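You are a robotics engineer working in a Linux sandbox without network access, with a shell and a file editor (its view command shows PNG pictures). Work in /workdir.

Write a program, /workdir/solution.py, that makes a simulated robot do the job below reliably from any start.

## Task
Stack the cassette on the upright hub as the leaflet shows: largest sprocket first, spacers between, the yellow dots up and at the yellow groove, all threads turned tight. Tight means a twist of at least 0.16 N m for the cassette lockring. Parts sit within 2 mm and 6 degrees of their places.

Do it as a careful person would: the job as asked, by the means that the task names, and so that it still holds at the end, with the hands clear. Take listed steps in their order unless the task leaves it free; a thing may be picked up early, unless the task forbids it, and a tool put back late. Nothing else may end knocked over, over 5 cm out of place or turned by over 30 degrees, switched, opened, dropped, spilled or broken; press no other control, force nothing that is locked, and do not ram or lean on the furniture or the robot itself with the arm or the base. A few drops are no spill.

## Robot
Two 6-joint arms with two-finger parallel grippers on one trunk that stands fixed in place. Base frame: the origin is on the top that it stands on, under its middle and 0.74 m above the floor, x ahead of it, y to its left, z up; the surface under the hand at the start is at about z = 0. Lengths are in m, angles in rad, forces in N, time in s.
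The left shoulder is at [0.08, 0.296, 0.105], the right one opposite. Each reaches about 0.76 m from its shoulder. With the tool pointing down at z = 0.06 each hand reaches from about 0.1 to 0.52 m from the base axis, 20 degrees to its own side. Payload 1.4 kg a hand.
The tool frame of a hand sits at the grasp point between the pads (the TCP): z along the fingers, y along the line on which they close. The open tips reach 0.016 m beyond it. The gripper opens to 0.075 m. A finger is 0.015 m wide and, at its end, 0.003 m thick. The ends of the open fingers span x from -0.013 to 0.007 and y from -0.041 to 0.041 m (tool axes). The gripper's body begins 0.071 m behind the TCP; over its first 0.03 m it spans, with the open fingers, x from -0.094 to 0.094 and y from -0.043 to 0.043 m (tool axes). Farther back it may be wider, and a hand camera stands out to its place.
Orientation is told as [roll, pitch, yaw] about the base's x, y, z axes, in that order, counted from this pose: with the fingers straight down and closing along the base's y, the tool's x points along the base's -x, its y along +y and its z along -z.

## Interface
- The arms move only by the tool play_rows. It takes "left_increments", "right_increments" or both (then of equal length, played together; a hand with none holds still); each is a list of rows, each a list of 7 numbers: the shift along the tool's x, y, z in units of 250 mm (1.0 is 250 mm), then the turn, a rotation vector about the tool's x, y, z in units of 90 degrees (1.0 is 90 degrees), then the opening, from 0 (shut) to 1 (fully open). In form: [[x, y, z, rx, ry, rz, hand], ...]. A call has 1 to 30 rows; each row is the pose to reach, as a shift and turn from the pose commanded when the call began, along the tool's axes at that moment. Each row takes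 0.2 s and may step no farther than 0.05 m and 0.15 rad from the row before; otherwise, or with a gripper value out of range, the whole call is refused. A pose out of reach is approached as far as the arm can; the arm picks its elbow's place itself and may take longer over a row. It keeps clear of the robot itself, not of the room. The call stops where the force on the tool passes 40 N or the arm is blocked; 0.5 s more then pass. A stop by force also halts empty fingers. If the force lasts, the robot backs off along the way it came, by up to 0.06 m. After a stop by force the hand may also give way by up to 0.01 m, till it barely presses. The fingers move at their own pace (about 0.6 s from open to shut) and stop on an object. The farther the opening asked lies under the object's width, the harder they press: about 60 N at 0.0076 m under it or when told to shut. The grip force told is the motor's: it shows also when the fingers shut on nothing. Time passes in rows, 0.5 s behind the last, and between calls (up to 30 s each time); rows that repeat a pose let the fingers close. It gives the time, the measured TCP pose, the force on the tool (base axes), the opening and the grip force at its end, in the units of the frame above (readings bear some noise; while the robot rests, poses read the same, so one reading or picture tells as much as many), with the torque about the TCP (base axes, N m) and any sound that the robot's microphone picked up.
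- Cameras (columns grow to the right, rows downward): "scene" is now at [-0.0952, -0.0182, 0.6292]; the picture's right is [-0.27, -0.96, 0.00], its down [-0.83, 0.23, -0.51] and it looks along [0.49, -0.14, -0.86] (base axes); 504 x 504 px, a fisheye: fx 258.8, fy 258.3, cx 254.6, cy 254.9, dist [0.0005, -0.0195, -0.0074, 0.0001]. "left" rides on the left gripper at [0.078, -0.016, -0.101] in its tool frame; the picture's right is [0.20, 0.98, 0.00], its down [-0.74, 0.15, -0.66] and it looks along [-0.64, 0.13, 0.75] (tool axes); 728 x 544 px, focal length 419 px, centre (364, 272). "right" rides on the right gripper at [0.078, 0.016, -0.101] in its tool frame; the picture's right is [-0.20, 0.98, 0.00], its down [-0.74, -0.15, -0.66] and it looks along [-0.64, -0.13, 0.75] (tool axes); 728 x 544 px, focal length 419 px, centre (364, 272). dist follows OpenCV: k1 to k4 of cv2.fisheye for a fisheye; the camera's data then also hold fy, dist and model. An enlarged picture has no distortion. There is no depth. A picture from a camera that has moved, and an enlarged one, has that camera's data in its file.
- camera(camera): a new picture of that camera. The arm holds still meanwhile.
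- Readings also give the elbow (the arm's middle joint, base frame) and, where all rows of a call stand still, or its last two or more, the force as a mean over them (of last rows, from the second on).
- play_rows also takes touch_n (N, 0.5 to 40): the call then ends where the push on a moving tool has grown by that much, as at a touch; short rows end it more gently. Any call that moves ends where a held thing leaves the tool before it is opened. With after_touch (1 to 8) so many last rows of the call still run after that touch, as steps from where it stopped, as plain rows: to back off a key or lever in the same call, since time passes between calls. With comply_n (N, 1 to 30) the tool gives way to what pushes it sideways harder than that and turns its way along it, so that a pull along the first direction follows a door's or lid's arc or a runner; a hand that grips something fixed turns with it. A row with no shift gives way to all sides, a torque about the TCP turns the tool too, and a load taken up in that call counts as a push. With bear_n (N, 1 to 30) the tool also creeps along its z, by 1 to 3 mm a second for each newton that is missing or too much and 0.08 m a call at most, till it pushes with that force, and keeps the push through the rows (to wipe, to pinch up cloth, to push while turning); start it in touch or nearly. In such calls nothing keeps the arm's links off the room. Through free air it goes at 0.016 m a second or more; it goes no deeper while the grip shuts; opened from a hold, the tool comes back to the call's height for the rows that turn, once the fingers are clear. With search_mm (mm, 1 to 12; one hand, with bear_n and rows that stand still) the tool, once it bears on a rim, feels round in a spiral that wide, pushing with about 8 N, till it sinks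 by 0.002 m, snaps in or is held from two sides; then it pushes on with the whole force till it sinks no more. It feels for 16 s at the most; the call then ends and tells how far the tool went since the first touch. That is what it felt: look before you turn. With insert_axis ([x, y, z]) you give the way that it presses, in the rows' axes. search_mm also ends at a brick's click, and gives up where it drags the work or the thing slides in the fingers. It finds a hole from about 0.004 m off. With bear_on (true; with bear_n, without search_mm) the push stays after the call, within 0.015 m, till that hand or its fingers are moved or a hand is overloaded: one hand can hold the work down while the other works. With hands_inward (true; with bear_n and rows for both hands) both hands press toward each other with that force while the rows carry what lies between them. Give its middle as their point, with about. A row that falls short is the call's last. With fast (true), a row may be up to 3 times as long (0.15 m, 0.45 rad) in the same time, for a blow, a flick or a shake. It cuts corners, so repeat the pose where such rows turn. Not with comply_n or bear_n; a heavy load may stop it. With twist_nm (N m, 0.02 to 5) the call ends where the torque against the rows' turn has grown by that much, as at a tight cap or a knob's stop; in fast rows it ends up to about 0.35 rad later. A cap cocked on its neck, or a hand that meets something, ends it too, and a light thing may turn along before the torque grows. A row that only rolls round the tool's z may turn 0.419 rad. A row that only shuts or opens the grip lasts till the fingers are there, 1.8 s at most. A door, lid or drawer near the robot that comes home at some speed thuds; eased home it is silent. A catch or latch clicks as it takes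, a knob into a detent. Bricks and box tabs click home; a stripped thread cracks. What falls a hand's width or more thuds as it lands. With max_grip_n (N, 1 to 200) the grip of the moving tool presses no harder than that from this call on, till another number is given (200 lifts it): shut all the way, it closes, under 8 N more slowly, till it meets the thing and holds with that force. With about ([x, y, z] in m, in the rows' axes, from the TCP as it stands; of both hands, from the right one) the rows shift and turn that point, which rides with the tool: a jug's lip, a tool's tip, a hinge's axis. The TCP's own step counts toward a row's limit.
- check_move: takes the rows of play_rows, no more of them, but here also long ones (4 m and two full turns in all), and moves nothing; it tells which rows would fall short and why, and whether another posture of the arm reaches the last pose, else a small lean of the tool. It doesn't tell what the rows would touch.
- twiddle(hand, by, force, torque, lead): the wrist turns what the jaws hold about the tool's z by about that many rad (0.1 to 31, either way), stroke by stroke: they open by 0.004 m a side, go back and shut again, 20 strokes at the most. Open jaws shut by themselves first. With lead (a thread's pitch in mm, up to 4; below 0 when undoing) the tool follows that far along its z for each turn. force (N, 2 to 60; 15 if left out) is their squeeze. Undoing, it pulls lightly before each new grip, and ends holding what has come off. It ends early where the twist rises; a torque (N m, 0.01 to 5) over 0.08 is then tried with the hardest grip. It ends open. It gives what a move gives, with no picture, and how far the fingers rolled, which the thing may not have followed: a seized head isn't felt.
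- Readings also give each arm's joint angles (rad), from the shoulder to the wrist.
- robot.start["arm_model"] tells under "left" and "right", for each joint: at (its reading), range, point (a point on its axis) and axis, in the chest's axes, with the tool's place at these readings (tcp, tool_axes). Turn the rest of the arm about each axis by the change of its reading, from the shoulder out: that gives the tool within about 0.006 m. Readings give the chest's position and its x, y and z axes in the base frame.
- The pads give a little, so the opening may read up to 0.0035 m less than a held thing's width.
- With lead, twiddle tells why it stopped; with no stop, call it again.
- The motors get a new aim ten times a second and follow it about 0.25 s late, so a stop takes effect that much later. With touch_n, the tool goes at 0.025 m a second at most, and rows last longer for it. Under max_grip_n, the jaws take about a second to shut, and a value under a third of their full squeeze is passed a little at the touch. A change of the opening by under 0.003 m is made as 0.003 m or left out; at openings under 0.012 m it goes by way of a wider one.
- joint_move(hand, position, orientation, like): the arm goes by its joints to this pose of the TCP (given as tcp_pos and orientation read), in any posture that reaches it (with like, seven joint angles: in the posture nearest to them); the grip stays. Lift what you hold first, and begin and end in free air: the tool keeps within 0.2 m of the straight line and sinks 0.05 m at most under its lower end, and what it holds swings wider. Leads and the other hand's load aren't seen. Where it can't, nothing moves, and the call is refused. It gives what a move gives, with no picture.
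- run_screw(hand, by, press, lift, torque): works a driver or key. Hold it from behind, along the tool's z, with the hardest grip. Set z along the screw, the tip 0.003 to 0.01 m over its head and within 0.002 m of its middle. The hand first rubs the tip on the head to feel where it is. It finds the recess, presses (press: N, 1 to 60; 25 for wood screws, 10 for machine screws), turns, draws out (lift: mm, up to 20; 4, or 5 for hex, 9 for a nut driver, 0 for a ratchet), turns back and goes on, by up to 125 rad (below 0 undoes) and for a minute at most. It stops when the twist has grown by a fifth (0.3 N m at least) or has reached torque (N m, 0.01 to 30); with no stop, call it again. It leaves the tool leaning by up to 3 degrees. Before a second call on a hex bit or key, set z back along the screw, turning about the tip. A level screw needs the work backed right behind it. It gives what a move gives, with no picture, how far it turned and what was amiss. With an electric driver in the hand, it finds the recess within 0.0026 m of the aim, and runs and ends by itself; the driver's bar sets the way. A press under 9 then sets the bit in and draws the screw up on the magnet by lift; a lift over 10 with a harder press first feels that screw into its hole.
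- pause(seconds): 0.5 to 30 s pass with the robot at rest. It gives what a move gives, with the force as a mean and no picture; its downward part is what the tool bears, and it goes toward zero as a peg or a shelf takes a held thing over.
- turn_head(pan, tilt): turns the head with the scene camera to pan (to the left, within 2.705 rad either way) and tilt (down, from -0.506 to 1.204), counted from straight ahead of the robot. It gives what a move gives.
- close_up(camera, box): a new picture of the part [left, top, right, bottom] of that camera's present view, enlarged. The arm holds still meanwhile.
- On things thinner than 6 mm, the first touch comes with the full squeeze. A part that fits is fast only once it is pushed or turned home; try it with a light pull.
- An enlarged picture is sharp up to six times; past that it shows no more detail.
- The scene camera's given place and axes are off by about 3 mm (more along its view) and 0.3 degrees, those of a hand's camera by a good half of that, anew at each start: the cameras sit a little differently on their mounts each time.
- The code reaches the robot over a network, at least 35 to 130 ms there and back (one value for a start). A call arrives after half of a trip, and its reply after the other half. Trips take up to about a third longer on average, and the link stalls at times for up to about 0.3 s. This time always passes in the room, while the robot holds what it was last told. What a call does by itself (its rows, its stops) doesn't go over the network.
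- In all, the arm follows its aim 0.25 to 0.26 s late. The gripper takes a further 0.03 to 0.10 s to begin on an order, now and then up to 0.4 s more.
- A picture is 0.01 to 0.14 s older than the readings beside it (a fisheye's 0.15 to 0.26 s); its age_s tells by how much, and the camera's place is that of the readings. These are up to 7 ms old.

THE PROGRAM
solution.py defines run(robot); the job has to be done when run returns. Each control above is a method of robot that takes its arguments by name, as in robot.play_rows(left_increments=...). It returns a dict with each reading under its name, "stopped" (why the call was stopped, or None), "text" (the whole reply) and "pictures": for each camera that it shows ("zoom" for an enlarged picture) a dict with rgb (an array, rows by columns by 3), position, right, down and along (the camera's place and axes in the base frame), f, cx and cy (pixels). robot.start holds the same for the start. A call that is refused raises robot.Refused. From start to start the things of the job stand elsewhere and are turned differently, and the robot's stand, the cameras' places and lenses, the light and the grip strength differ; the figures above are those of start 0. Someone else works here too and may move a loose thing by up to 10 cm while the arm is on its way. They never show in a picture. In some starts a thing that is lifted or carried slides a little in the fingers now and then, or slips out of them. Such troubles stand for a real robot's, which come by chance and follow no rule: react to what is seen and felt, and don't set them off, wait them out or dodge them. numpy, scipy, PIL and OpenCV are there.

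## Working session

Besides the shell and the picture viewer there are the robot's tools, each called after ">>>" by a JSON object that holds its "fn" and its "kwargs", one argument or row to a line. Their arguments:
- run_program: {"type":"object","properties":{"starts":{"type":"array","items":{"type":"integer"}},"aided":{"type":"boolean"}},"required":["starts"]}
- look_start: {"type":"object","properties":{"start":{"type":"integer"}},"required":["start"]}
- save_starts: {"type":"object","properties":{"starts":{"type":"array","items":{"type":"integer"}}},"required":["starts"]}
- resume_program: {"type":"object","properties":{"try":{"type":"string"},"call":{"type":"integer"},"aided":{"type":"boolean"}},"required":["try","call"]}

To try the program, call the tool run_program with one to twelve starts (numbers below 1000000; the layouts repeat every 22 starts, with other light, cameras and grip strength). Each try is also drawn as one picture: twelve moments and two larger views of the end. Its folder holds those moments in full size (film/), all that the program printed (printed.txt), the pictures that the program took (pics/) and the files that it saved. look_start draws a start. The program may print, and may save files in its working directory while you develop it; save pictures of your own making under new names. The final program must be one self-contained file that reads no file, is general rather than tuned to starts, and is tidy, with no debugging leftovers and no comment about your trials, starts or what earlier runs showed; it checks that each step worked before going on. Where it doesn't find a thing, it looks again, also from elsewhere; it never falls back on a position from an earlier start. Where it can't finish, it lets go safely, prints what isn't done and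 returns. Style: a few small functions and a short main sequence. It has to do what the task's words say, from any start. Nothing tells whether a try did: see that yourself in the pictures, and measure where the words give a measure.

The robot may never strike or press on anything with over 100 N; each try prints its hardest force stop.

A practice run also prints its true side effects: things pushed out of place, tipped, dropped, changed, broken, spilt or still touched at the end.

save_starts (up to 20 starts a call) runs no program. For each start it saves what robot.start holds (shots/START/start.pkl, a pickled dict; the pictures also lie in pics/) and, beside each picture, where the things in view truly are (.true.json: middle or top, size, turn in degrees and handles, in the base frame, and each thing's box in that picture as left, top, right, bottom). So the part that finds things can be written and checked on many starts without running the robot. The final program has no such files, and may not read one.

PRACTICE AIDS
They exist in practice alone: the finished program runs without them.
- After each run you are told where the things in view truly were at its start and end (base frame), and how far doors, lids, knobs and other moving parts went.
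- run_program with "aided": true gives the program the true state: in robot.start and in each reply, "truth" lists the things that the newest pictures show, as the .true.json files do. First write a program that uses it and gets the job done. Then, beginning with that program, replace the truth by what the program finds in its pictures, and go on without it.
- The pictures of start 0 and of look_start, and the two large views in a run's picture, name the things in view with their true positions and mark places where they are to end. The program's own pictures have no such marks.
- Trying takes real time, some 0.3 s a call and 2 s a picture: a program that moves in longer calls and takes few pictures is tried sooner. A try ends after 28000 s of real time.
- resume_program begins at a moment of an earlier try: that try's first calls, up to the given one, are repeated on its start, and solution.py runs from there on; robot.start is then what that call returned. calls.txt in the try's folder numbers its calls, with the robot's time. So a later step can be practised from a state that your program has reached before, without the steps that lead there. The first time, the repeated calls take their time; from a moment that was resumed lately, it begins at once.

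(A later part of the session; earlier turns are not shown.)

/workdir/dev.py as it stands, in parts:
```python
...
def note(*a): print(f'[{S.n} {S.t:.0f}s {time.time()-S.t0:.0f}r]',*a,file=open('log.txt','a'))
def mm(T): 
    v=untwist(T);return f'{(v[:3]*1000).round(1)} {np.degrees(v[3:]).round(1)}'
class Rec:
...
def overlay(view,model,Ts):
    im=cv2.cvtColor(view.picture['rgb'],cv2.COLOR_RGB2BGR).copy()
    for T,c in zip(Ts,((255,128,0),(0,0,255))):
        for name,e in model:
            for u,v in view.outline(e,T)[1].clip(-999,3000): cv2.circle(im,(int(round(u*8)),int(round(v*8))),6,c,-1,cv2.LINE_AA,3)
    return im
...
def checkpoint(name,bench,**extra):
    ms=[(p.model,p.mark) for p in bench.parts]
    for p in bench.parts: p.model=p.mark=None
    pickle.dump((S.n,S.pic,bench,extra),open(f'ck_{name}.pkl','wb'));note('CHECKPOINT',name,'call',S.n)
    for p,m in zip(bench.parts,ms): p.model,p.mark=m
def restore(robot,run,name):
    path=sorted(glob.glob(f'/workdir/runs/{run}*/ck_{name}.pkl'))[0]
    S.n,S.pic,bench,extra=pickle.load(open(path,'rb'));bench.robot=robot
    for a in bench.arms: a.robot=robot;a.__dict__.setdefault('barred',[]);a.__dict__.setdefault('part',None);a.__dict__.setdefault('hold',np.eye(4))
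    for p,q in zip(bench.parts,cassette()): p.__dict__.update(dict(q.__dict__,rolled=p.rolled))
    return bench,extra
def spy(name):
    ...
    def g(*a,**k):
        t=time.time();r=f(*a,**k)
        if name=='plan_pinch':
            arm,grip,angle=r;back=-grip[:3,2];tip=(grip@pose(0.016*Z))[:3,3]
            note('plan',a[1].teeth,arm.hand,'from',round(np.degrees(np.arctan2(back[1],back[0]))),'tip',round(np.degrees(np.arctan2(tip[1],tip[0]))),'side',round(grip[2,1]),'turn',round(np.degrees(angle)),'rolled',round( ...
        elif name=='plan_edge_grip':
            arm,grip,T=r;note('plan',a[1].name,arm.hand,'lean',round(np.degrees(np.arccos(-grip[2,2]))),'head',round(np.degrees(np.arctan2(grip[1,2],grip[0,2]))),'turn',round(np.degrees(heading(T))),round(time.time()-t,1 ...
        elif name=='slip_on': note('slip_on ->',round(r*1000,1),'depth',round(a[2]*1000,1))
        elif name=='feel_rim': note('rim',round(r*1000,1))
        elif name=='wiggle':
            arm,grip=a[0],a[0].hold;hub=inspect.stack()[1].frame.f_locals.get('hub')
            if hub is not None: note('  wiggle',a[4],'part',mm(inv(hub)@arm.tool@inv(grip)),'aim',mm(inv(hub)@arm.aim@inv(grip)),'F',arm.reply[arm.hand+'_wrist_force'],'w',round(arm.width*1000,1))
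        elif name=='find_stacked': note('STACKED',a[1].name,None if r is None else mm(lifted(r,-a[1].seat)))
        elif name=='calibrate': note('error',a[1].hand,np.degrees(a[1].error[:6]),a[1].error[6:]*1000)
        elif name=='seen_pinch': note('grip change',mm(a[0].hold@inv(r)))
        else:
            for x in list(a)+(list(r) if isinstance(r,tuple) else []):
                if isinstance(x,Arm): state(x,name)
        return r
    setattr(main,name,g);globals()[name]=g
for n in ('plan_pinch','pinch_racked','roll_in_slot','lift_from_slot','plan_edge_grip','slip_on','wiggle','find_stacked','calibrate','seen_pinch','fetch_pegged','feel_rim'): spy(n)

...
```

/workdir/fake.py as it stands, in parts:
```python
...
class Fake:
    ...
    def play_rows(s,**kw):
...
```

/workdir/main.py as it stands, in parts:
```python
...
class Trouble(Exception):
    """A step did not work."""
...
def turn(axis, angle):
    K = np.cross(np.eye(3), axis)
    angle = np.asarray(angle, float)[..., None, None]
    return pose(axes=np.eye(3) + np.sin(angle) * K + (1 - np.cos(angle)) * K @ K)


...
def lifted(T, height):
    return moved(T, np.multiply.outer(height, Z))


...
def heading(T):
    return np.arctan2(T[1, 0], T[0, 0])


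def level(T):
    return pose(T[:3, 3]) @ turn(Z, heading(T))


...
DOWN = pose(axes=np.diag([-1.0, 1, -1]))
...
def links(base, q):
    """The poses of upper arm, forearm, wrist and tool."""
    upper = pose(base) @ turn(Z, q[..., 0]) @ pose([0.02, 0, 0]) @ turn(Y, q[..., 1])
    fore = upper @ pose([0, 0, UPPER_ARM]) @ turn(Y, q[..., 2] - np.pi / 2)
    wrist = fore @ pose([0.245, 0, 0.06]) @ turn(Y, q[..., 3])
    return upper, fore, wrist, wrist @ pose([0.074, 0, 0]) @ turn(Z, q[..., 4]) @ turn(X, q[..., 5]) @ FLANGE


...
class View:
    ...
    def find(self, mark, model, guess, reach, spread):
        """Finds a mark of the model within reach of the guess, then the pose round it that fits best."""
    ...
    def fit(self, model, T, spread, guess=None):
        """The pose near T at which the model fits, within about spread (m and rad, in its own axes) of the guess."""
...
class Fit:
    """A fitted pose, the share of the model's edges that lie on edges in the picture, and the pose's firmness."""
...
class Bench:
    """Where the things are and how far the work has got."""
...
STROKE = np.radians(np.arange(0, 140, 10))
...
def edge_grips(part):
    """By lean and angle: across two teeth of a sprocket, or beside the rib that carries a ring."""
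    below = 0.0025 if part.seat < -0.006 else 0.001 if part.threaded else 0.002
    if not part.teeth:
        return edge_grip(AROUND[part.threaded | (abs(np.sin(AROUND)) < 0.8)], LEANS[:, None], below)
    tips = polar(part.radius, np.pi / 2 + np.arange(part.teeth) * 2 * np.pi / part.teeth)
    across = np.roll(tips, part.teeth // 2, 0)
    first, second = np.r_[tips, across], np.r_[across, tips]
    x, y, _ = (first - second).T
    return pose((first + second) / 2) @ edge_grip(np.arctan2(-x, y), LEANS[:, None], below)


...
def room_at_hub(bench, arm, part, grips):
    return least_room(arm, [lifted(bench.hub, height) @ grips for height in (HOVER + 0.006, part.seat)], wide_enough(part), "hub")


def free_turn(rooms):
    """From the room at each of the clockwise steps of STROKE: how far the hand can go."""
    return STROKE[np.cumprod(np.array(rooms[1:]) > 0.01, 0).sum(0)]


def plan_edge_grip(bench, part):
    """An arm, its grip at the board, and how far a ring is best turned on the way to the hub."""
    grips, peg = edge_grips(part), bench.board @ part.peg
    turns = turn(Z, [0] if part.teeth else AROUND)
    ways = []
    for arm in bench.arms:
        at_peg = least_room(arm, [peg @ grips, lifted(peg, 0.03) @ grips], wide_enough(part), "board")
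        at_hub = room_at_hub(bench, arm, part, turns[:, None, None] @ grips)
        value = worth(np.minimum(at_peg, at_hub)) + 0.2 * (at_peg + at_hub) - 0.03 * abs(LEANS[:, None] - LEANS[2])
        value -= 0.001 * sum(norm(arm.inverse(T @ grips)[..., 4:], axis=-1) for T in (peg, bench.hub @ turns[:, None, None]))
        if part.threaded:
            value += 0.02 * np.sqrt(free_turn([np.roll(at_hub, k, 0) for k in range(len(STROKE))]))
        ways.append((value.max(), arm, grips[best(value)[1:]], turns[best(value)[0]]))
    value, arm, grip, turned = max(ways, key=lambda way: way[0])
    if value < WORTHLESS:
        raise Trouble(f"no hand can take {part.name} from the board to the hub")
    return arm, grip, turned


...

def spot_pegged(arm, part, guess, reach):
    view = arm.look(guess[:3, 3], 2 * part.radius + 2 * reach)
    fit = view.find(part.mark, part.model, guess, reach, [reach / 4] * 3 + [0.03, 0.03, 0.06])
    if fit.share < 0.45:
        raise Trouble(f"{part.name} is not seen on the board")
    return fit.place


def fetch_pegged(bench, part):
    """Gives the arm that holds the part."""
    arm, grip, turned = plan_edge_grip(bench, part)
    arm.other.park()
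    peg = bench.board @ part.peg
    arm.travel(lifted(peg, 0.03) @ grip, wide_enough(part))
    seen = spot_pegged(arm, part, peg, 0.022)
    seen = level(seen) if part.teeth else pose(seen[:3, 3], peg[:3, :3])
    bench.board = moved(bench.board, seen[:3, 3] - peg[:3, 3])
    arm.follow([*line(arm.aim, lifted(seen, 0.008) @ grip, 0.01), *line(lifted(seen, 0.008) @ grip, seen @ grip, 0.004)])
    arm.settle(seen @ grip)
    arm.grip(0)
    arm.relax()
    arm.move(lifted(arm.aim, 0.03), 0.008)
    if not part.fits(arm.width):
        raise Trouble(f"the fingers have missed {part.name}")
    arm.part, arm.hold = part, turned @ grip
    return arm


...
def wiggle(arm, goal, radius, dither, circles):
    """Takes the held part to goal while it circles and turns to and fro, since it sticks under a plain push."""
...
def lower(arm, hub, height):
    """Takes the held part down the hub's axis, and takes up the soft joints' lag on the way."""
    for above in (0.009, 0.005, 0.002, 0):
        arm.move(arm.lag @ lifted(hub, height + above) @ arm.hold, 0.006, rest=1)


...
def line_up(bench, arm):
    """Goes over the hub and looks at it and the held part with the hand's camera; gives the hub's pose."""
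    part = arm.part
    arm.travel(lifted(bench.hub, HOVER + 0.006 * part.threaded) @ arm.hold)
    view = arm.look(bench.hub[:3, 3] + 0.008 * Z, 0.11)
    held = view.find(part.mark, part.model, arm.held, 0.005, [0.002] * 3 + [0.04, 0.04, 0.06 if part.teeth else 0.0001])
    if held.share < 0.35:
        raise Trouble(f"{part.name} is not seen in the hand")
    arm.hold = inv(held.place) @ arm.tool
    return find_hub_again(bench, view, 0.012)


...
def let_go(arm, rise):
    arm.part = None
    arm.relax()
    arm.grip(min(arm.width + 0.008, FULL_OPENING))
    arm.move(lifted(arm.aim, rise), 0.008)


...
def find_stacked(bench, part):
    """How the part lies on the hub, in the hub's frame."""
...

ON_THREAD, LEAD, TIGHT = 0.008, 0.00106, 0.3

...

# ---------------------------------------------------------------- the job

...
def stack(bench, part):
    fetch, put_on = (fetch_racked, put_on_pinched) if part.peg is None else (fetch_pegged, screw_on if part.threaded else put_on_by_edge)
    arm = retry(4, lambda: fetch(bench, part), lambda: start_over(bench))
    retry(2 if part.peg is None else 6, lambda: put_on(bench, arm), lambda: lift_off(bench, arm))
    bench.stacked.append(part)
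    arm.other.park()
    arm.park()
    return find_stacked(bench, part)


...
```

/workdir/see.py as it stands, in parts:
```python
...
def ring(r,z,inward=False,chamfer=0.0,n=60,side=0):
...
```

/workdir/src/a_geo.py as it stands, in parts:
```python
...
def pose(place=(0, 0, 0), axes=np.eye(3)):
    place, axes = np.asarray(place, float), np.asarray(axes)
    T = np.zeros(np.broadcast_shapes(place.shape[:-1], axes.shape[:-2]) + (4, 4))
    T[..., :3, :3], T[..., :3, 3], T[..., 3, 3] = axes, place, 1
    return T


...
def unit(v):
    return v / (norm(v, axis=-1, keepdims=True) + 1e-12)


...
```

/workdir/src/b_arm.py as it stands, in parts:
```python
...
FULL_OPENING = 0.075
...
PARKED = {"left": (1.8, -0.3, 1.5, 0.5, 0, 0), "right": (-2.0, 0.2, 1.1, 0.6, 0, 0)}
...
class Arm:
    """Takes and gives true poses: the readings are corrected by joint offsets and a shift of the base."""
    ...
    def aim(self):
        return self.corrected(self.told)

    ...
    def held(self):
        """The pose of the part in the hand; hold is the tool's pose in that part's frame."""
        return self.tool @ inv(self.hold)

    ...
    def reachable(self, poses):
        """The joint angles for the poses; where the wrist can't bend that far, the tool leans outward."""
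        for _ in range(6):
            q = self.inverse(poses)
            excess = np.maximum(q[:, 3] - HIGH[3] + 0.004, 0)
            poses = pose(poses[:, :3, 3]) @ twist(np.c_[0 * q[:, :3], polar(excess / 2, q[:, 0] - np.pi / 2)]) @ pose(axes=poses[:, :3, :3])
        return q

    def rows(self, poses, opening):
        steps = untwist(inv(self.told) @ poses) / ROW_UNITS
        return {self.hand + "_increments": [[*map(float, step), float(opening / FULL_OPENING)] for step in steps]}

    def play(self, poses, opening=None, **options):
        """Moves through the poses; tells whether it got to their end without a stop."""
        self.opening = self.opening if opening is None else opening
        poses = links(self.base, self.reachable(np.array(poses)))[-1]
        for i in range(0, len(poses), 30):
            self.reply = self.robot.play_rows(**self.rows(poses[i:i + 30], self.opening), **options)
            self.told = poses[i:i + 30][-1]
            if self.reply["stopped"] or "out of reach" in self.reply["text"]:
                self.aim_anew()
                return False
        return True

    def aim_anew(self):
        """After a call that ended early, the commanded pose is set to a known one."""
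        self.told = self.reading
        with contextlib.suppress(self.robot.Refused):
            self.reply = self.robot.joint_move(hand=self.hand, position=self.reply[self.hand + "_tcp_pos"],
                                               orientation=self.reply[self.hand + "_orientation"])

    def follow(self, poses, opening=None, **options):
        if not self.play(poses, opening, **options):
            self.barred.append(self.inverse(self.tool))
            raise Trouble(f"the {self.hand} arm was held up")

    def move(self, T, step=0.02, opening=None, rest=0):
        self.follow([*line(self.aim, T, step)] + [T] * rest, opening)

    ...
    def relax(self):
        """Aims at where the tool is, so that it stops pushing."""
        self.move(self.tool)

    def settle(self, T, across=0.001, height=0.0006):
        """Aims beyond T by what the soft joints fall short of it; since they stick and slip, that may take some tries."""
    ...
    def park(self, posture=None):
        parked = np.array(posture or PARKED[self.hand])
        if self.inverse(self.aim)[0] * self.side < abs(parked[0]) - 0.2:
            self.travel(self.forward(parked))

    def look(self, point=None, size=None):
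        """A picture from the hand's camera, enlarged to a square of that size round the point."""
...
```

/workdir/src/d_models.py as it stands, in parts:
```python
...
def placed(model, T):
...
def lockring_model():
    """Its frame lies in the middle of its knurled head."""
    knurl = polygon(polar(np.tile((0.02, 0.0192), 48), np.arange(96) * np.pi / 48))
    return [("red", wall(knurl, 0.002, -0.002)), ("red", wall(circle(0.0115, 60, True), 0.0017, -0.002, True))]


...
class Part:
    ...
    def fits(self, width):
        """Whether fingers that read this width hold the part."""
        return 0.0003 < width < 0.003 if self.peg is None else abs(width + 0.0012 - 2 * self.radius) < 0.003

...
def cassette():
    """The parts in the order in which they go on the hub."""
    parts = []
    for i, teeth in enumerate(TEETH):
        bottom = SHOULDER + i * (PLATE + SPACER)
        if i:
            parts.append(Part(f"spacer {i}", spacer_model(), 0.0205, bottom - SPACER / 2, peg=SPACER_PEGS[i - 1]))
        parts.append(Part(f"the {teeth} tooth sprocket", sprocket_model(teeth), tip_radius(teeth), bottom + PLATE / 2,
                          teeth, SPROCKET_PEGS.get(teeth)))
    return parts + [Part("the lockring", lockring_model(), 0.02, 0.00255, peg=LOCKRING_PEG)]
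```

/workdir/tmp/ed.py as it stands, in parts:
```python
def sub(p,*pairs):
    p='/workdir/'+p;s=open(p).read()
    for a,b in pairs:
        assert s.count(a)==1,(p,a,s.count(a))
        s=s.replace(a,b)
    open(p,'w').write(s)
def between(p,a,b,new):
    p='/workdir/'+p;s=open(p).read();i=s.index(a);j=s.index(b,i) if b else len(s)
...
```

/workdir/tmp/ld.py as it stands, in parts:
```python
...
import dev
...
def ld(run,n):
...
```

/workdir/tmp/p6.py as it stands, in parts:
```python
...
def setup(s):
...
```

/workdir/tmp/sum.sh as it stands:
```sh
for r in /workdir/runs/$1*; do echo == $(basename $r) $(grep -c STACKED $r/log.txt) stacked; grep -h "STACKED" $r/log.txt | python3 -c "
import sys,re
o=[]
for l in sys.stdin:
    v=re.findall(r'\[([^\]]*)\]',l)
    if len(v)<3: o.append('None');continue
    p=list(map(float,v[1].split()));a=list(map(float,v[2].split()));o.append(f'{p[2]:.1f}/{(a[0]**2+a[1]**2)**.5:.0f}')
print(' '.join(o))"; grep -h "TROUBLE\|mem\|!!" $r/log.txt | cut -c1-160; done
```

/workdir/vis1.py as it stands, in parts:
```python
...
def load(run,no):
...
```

View /workdir/tmp/a.png

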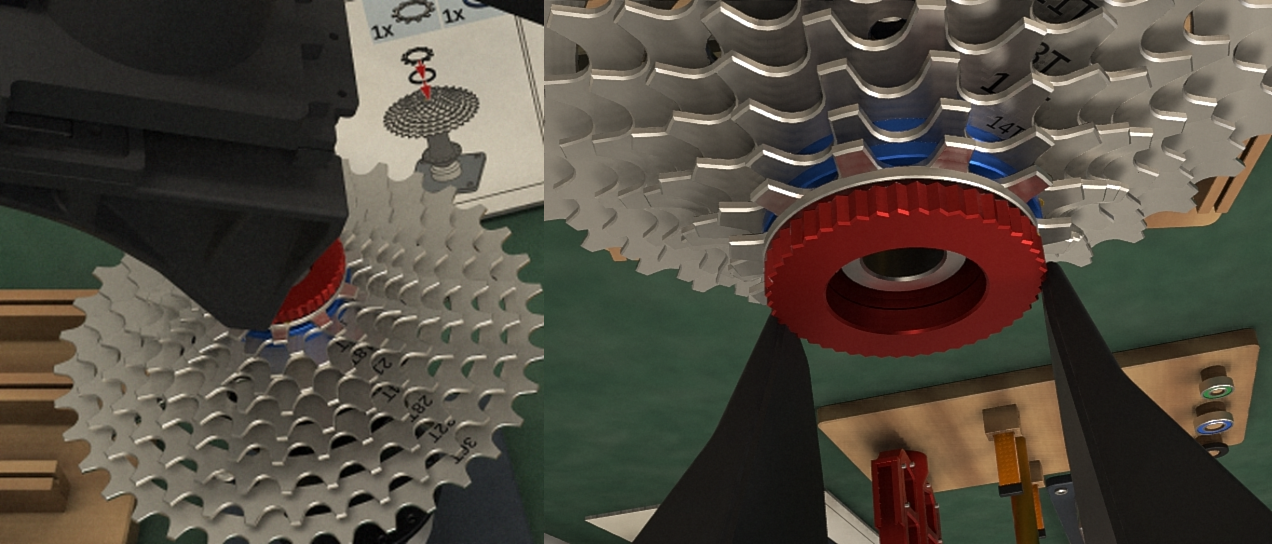

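```bash
cd /workdir/tmp && cat > l1.py <<'E'
from ld import *
P=cassette();ring=P[-1];c11=P[-2];c12=P[-4]
v,g,f=ld('038',95)
for sp in (0.0001,0.06):
    h=v.find(ring.mark,ring.model,g,0.005,[0.002]*3+[0.04,0.04,sp]);print('held',h.share,mm(inv(g)@h.place))
v,g,f=ld('038',96);hub=f
for n in list(range(97,115,2))+[114]:
    v,g,f=ld('038',n)
    def near(e):
        def ne(eye):
            p,a,o=e(eye);k=(p[:,:2]@unit(eye[:2]))>0.008;return p[k],a[k],o[k]
        return ne
    mod=[]
    for q in (P[-2],P[-4],P[-6],P[-8]):
        mod+=placed([(q.model[0][0],near(q.model[0][1]))],pose(q.seat*Z))
    s=v.find(mod,mod,hub,0.004,[0.002]*3+[0.02]*3)
    print(n,round(s.share,2),'stack',mm(inv(hub)@s.place),'ring in stack',mm(inv(s.place)@f))
cv2.imwrite('a.png',overlay(v,mod,[hub,s.place]))
E
python3 -W ignore l1.py
```

```text
held 0.5967741935483871 [0.3 1.8 2.6] [ 0.2 -0.4  0. ]
held 0.7338709677419355 [-0.  -0.5  1. ] [-1.1 -0.1  3.2]
97 0.45 stack [-1.9  1.2 -0.8] [-0.9 -0.7 -0.6] ring in stack [0.1 0.6 7.5] [ 0.5  0.5 -1.1]
99 0.45 stack [-1.7  1.2 -0.5] [-0.8 -0.6 -0.7] ring in stack [0.2 0.7 7.1] [ 0.4  0.3 -2.4]
101 0.45 stack [-0.8  1.1 -0.4] [-0.9 -0.6 -0.6] ring in stack [0.1 0.3 6.4] [0.3 0.4 3.2]
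103 0.45 stack [-1.2  0.6 -1. ] [-0.7 -0.6 -0.6] ring in stack [0.2 0.8 6.3] [0.2 0.4 0.7]
105 0.41 stack [-1.5  0.7 -0.6] [-0.8 -0.2 -1. ] ring in stack [0.2 0.8 5.9] [0.3 0.1 7. ]
107 0.42 stack [-1.   0.6 -1.3] [-0.5 -0.5 -0.9] ring in stack [0.2 1.2 5.8] [0.  0.2 4.5]
109 0.41 stack [-1.4  0.1 -1.5] [-0.2 -0.3 -0.9] ring in stack [0.2 1.2 5.4] [-0.2  0.2  2. ]
111 0.41 stack [-1.   0.4 -0.7] [-0.7 -0.5 -0.7] ring in stack [0.1 1.  4.7] [0.2 0.3 0.2]
113 0.41 stack [-1.6  0.8 -0.6] [-0.6 -0.4 -0.7] ring in stack [0.1 0.9 4.2] [ 0.   0.3 -2.6]
114 0.39 stack [-1.8  0.9  0. ] [-0.4 -0.3 -0.7] ring in stack [0.  0.8 3.9] [-0.2  0.1  0.8]
```

```bash
cd /workdir
bash tmp/sum.sh 033; bash tmp/sum.sh 032; grep -h "STACKED" runs/033_start2/log.txt | cut -c1-150
```

```text
== 033_start0 2 stacked
0.3/0 0.8/0
[116 261s 266r] TROUBLE the left arm finds no free way ['park', 'travel', 'route']
[116 261s 266r] mem 213 cpu 20.81089192
== 033_start1 12 stacked
0.0/0 0.6/0 0.7/4 0.6/0 -0.0/0 0.5/1 -0.3/0 0.7/0 -0.7/0 0.1/0 -0.6/0 -0.0/0
[452 961s 1156r] TROUBLE the right arm was held up ['fetch_racked', 'g', 'pinch_racked', 'move', 'follow']
[452 961s 1156r] mem 215 cpu 47.347408726
== 033_start16 0 stacked

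[93 198s 203r] TROUBLE the 36 tooth sprocket does not go on the hub ['put_on_pinched']
[93 198s 203r] mem 216 cpu 13.091090756
== 033_start2 18 stacked
-0.1/0 0.4/1 1.4/3 0.4/1 -0.4/0 0.5/1 -0.7/0 0.1/1 -0.6/0 0.5/1 -0.7/0 0.5/1 -0.8/0 0.1/1 -0.6/0 -0.4/1 -0.5/0 -1.1/0
[563 1163s 1515r] TROUBLE the 11 tooth sprocket could not be taken from the board ['g', 'fetch_pegged']
[563 1163s 1515r] mem 214 cpu 60.841233594
== 033_start7 14 stacked
-0.2/0 0.3/1 -0.4/0 0.2/0 -0.7/0 0.2/1 -0.5/0 -0.1/1 -0.6/0 -0.1/1 -0.5/0 0.3/1 -0.7/0 -0.2/0
[497 976s 1207r] TROUBLE the right arm was held up ['g', 'fetch_pegged', 'follow']
[497 976s 1207r] mem 215 cpu 47.255450839
== 033_start9 12 stacked
-0.3/1 1.0/2 0.1/1 0.3/2 -0.1/1 1.0/2 -0.4/0 0.8/2 -0.0/1 0.8/2 -0.0/1 4.1/17
[452 930s 1115r] mem 219 cpu 50.417865573
== 032_start0 2 stacked
-0.1/0 1.6/3
[104 233s 189r] TROUBLE the left arm finds no free way
[104 233s 189r] mem 447 cpu 17.470987395
== 032_start1 4 stacked
0.4/0 0.8/1 0.1/1 None
[165 389s 350r] mem 414 cpu 21.881896469
== 032_start16 0 stacked

[39 98s 99r] TROUBLE the 36 tooth sprocket is not seen in the hand
[39 98s 99r] mem 401 cpu 9.15499092
== 032_start2 0 stacked

[38 92s 96r] TROUBLE the left arm finds no free way
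[38 92s 96r] mem 442 cpu 10.323024381
== 032_start7 0 stacked

[59 122s 123r] TROUBLE the left hand touches something
[59 122s 123r] mem 415 cpu 10.95416983
== 032_start9 0 stacked

[28 74s 62r] TROUBLE the left arm finds no free way
[28 74s 62r] mem 454 cpu 8.844718994
[61 142s 137r] STACKED the 36 tooth sprocket [ 0.   0.  -0.1] [-0.3  0.2  0.2]
[88 198s 194r] STACKED spacer 1 [ 0.  -0.1  0.4] [-0.5  0.9  0. ]
[124 281s 276r] STACKED the 32 tooth sprocket [ 0.  -0.   1.4] [-1.3  3.1  0.5]
[151 339s 328r] STACKED spacer 2 [ 0.  -0.3  0.4] [-0.5  1.1 -0. ]
[188 425s 408r] STACKED the 28 tooth sprocket [ 0.  -0.1 -0.4] [-0.2  0.2  0.4]
[217 481s 455r] STACKED spacer 3 [ 0.  -0.   0.5] [-0.5  1.  -0. ]
[249 553s 531r] STACKED the 24 tooth sprocket [ 0.  -0.1 -0.7] [-0.4 -0.1 -0. ]
[274 603s 605r] STACKED spacer 4 [ 0.  -0.2  0.1] [-0.4  1.1 -0. ]
[306 675s 715r] STACKED the 21 tooth sprocket [ 0.  -0.1 -0.6] [-0.2 -0.  -0. ]
[334 728s 797r] STACKED spacer 5 [ 0.  -0.2  0.5] [-0.5  1.1 -0. ]
[368 801s 917r] STACKED the 18 tooth sprocket [ 0.   0.  -0.7] [-0.3 -0.1 -0.2]
[395 850s 1007r] STACKED spacer 6 [ 0.  -0.1  0.5] [-0.5  1.3 -0. ]
[423 914s 1105r] STACKED the 16 tooth sprocket [ 0.  -0.  -0.8] [ 0.1  0.  -0. ]
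[450 962s 1183r] STACKED spacer 7 [ 0.  -0.1  0.1] [-0.5  1.3 -0. ]
[474 1007s 1242r] STACKED the 14 tooth sprocket [-0.   0.1 -0.6] [-0.  -0.  -0.2]
[509 1071s 1376r] STACKED spacer 8 [ 0.  -0.2 -0.4] [-0.5  1.  -0. ]
[533 1115s 1449r] STACKED the 12 tooth sprocket [ 0.  -0.  -0.5] [ 0.2 -0.  -0.3]
[555 1154s 1505r] STACKED spacer 9 [ 0.  -0.2 -1.1] [-0.3  0.1 -0. ]
```

```bash
cd /workdir && cat > tmp/e1.py <<'E'
from ed import *
sub('src/d_models.py',('lockring_model(), 0.02, 0.00255,','lockring_model(), 0.02, 0.004,'))
sub('src/g_plan.py',('below = 0.0025 if part.seat < -0.006 else 0.001 if part.threaded else 0.002','below = 0.0025 if part.seat < -0.006 else 0.002'))
between('src/b_arm.py','    def play(self','    def follow(self','''    def play(self, poses, opening=None, **options):
        """Moves through the poses; gives the reason if it ended early."""
        self.opening = self.opening if opening is None else opening
        poses = links(self.base, self.reachable(np.array(poses)))[-1]
        for i in range(0, len(poses), 30):
            self.reply = self.robot.play_rows(**self.rows(poses[i:i + 30], self.opening), **options)
            self.told = poses[i:i + 30][-1]
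            reason = self.reply["stopped"] or "out of reach" * ("out of reach" in self.reply["text"])
            if reason:
                self.aim_anew()
                return reason
        return ""

    def aim_anew(self):
        """After a call that ended early, the commanded pose is set to the measured one."""
        self.told = self.reading
        if "now the measured" not in self.reply["text"]:
            with contextlib.suppress(self.robot.Refused):
                self.reply = self.robot.joint_move(hand=self.hand, position=self.reply[self.hand + "_tcp_pos"],
                                                   orientation=self.reply[self.hand + "_orientation"])

''')
sub('src/b_arm.py',('if not self.play(poses, opening, **options):','if self.play(poses, opening, **options):'))
sub('src/i_hub.py',('''[0.002] * 3 + [0.04, 0.04, 0.06 if part.teeth else 0.0001])
''','''[0.002] * 3 + [0.04, 0.04, 0.06])
'''),
('''    arm.hold = inv(held.place) @ arm.tool
    return find_hub''','''    unturned = turn(Z, 0 if part.teeth else heading(inv(held.place) @ arm.held))
    arm.hold = inv(held.place @ unturned) @ arm.tool
    return find_hub'''))
sub('src/h_rack.py',('''def spot_pegged(arm, part, guess, reach):
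    view''','''def spot_flat(arm, part, guess, reach):
    """The pose of a part that lies level; a ring keeps the turn of the guess."""
    view'''),('''        raise Trouble(f"{part.name} is not seen on the board")
    return fit.place
''','''        raise Trouble(f"{part.name} is not seen in its place")
    return level(fit.place) if part.teeth else pose(fit.place[:3, 3], guess[:3, :3])
'''),('''    seen = spot_pegged(arm, part, peg, 0.022)
    seen = level(seen) if part.teeth else pose(seen[:3, 3], peg[:3, :3])
''','''    seen = spot_flat(arm, part, peg, 0.022)
'''))
between('src/i_hub.py','ON_THREAD, LEAD','# ---------------------------------------------------------------- the job','''ON_THREAD, LEAD, TIGHT = 0.008, 0.00106, 0.25


def stroke(bench, arm, press=0.0):
    """Turns the held lockring clockwise as far as the hand can go; tells whether the twist has stopped it."""
    span = free_turn(room_at_hub(bench, arm, arm.part, turn(Z, -STROKE) @ arm.hold))
    angles = np.linspace(0, span, int(span / 0.05) + 2)[1:]
    way = lifted(arm.aim @ inv(arm.hold), -press - angles * LEAD / (2 * np.pi)) @ turn(Z, -angles)
    reason = arm.play(way @ arm.hold, twist_nm=TIGHT)
    if reason and "torque" not in reason:
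        raise Trouble("the hand was held up at the lockring")
    return bool(reason)


def turn_back(arm, hub, hold, height):
    angles = np.linspace(heading(inv(hub) @ arm.aim @ inv(hold)), 0, 20)
    arm.follow(lifted(hub, height) @ turn(Z, angles) @ hold)


def start_thread(bench, arm):
    """Presses the lockring on the hub, gives it a first turn, and pulls to feel whether the thread has taken it."""
    hub = line_up(bench, arm)
    lower(arm, hub, ON_THREAD + 0.0025)
    wiggle(arm, arm.lag @ lifted(hub, ON_THREAD - 0.004) @ turn(Z, 0), 0.001, 0, 1)
    if stroke(bench, arm):
        turn_back(arm, hub, arm.hold, ON_THREAD)
        raise Trouble("the lockring jams on its thread")
    low = arm.tool
    arm.move(lifted(arm.aim, (low - arm.aim)[2, 3] + 0.007), 0.003, rest=1)
    if (arm.tool - low)[2, 3] > 0.003:
        raise Trouble("the lockring does not catch its thread")
    arm.move(low, 0.003)


def tighten(bench, arm):
    """Stroke by stroke, till the twist has stopped two in a row."""
    part, hold, stops = arm.part, arm.hold, 0
    ring = pose(arm.held[:3, 3], bench.hub[:3, :3])
    for _ in range(60):
        let_go(arm, 0.003)
        if stops == 2:
            return arm.move(lifted(arm.aim, 0.02), 0.008)
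        turn_back(arm, ring, hold, 0.003)
        with contextlib.suppress(Trouble):
            ring = spot_flat(arm, part, ring, 0.008)
            arm.move(ring @ hold, 0.004)
            arm.settle(ring @ hold)
            arm.grip(0)
            arm.relax()
            if part.fits(arm.width):
                arm.part, arm.hold = part, inv(ring) @ arm.tool
                stops = stops + 1 if stroke(bench, arm, 0.001) else 0
    raise Trouble("the lockring does not get tight")


''')
sub('src/i_hub.py',('arm.lag @ lifted(hub, ON_THREAD - 0.004) @ turn(Z, 0)','arm.lag @ lifted(hub, ON_THREAD - 0.004)'),
('screw_on if part.threaded','start_thread if part.threaded'),
('''    bench.stacked.append(part)
''','''    if part.threaded:
        tighten(bench, arm)
    bench.stacked.append(part)
'''),
('arm.grip(min(arm.width + 0.008, FULL_OPENING))','arm.grip(min(arm.width + 0.01, FULL_OPENING))'))
sub('dev.py',("'fetch_pegged','feel_rim')","'fetch_pegged','feel_rim','stroke','start_thread','let_go')"),
("        elif name=='feel_rim'","        elif name=='stroke': note('stroke',r,'part',mm(inv(a[0].hub)@a[1].held),'M',a[1].reply[a[1].hand+'_ft_torque'],'w',round(a[1].width*1000,1))\n        elif name=='feel_rim'"))
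E
cd tmp && python3 e1.py && cd .. && python3 build.py && cat > solution.py <<'E'
import sys; sys.path.insert(0,'/workdir')
from dev import *
import resource,traceback
def st(arm,hub,msg):
    r=arm.reply
    note(msg,'part',mm(inv(hub)@arm.held),'aim',mm(inv(hub)@arm.aim@inv(arm.hold)),'F',r[arm.hand+'_wrist_force'],'M',r[arm.hand+'_ft_torque'],'w',round(arm.width*1000,1))
def run(robot):
    robot=Rec(robot)
    bench,_=restore(robot,'033_start2','18')
    try:
        r=stack(bench,bench.parts[18])
        part=bench.parts[19]
        arm=main.fetch_pegged(bench,part)
        main.start_thread(bench,arm);hold=arm.hold
        main.tighten(bench,arm)
        checkpoint('tight',bench)
        ring=lifted(bench.hub,0.004)
        arm.move(lifted(ring,0.004)@hold)
        ring=spot_flat(arm,part,ring,0.008)
        arm.move(ring@hold,0.004);arm.settle(ring@hold);arm.grip(0);arm.relax();arm.hold=inv(ring)@arm.tool
        arm.look(ring[:3,3],0.07)
        about=arm.aim@inv(arm.hold)
        for d in range(2,40,2):
            arm.move(about@turn(Z,-np.radians(d))@arm.hold,rest=1);st(arm,ring,f'over {d}')
            if d%8==0: arm.look(ring[:3,3],0.07)
        let_go(arm,0.02);arm.park();find_stacked(bench,part)
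    except Trouble as e: note('TROUBLE',e,[x.name for x in traceback.extract_tb(e.__traceback__)][2:])
E
cat > tmp/dry.py <<'E'
"""dry run of the motion planning: python3 tmp/dry.py j4deg layouts..."""
import sys; sys.path.insert(0,'/workdir/tmp')
from p6 import *
import main,traceback,glob,os
class Dummy:
    def __init__(s,*a): s.place=pose([0,0,.6]);s.picture=None
    def find(s,mark,model,guess,*a,**k): return Fit(guess,0.9,np.eye(6)*1e8) 
    def at_height(s,T,h): return T
def home(b):
    for a in b.arms:
        a.part=None;a.told=links(a.base,np.array(PARKED[a.hand]))[-1];T=a.told@DOWN
        b.robot.r[a.hand+'_tcp_pos']=T[:3,3];b.robot.r[a.hand+'_orientation']=Rotation.from_matrix(T[:3,:3]).as_euler('xyz')
    for a in b.arms: a.reply=b.robot.r
def prep(s,j4):
    f=sorted(glob.glob(f'/workdir/runs/*_start{s}/ck_0.pkl'))
    b=setup(s);b.robot.r['text']=''
    if f:
        try: o=pickle.load(open(f[-1],'rb'))[2];b.clutter=o.clutter
        except Exception: pass
    for a in b.arms: a.error[3]=np.radians(j4)
    home(b)
    return b
if __name__=='__main__':
  j4=float(sys.argv[1]);out=[]
  main.Arm.look=lambda *a,**k:Dummy();main.Bench.look=lambda *a,**k:Dummy()
  main.seen_pinch=lambda arm,looks,*a:(out.append('H') if len(looks)==1 else 0,arm.hold)[1]
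  main.find_stacked=lambda b,p:lifted(np.eye(4),p.seat)
  main.check_seat=lambda *a:None
  main.feel_rim=lambda *a:0.0016
  main.retry=lambda n,step,rec:step()
  _roll=main.roll_in_slot
  def roll(arm,*a): out.append('~');return _roll(arm,*a)
  main.roll_in_slot=roll
  _grip=main.Arm.grip
  def grip(self,opening,**k):
    _grip(self,opening,**k)
    if opening==0: self.reply[self.hand+'_gripper_width']=cur[0];self.opening=cur[0]
  main.Arm.grip=grip
  for nm in ('put_on_pinched','put_on_by_edge'):
    def w(f):
        def g(b,arm,*a): out.append(arm.hand[0]);return f(b,arm,*a)
        return g
    setattr(main,nm,w(getattr(main,nm)))
  def st(b,arm):
    main.line_up(b,arm);main.lower(arm,b.hub,0.008)
    span=free_turn(room_at_hub(b,arm,arm.part,turn(Z,-STROKE)@arm.hold))
    out.append(f'lock {arm.hand[0]} {np.degrees(span):.0f} lean{np.degrees(np.arccos(-arm.hold[2,2])):.0f}');main.stroke(b,arm)
  main.start_thread=st
  main.tighten=lambda b,arm:main.let_go(arm,0.023)
  for s in map(int,sys.argv[2:] or range(22)):
    t=time.time();del out[:]
    b=prep(s,j4)
    for part in b.parts:
        cur=[0.0012 if part.peg is None else 2*part.radius-0.001];out.append(' ')
        try: stack(b,part)
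        except Trouble as e:
            out.append(f'[{part.name}: {e} @{[x.name for x in traceback.extract_tb(e.__traceback__)][2:]}]')
            if part in b.racked: b.racked.remove(part)
            if part not in b.stacked: b.stacked.append(part)
            home(b)
    print(s,''.join(out),f'rows {b.robot.rows} {time.time()-t:.0f}s',flush=True)
E
python3 -W ignore tmp/dry.py 0 2 && (nohup python3 -W ignore tmp/dry.py 0 > tmp/dry0.txt 2>&1 &)
```

```text
2  ~r l l r l r l r l r l r l r l r r r r lock r 90 lean25 rows 3639 45s
```

>>> {"fn": "resume_program", "kwargs": {
  "try": "033_start2",
  "call": 555
}}

```text
start 2: the program ran to its end; ended at 1613 s after 278 calls; force stops 0; side effects: none; picture: runs/039_start2/film.png
truly, at the start (base frame, m): thirty six tooth sprocket middle [0.444, 0.132, 0.086], turned 73.0 degrees; sprocket spacer middle [0.383, -0.167, 0.027], turned -100.0 degrees; thirty two tooth sprocket middle [0.407, 0.143, 0.078], turned 73.0 degrees; sprocket spacer middle [0.371, -0.238, 0.027], turned -100.0 degrees; twenty eight tooth sprocket middle [0.371, 0.154, 0.07], turned 73.0 degrees; sprocket spacer middle [0.359, -0.309, 0.027], turned -100.0 degrees; twenty four tooth sprocket middle [0.334, 0.165, 0.062], turned 73.0 degrees; sprocket spacer middle [0.346, -0.38, 0.027], turned -100.0 degrees; twenty one tooth sprocket middle [0.297, 0.177, 0.056], turned 73.0 degrees; sprocket spacer middle [0.334, -0.451, 0.027], turned -100.0 degrees; eighteen tooth sprocket middle [0.261, 0.188, 0.05], turned 73.0 degrees; sixteen tooth sprocket middle [0.224, 0.199, 0.046], turned 73.0 degrees; fourteen tooth sprocket middle [0.232, -0.153, 0.025], turned -100.0 degrees; twelve tooth sprocket middle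 [0.216, -0.241, 0.025], turned -100.0 degrees; eleven tooth sprocket middle [0.202, -0.325, 0.026], turned -100.0 degrees; amber reflector middle [0.35, 0.423, 0.039], turned -90.0 degrees
truly, at the end (base frame, m): thirty six tooth sprocket middle [0.31, 0.015, 0.126], turned -90.0 degrees; thirty two tooth sprocket middle [0.31, 0.015, 0.13], turned -90.0 degrees; twenty eight tooth sprocket middle [0.31, 0.015, 0.134], turned -90.0 degrees; twenty four tooth sprocket middle [0.31, 0.015, 0.138], turned -91.0 degrees; sprocket spacer middle [0.31, 0.015, 0.155], turned -51.0 degrees; twenty one tooth sprocket middle [0.31, 0.015, 0.142], turned -90.0 degrees; sprocket spacer middle [0.31, 0.015, 0.159], turned -23.0 degrees; eighteen tooth sprocket middle [0.31, 0.015, 0.145], turned -90.0 degrees; sixteen tooth sprocket middle [0.31, 0.015, 0.149], turned -90.0 degrees; fourteen tooth sprocket middle [0.31, 0.015, 0.153], turned -90.0 degrees; twelve tooth sprocket middle [0.31, 0.015, 0.157], turned -90.0 degrees; eleven tooth sprocket middle [0.31, 0.015, 0.161], turned -90.0 degrees; cassette lockring middle [0.31, 0.015, 0.163], turned 66.0 degrees
```

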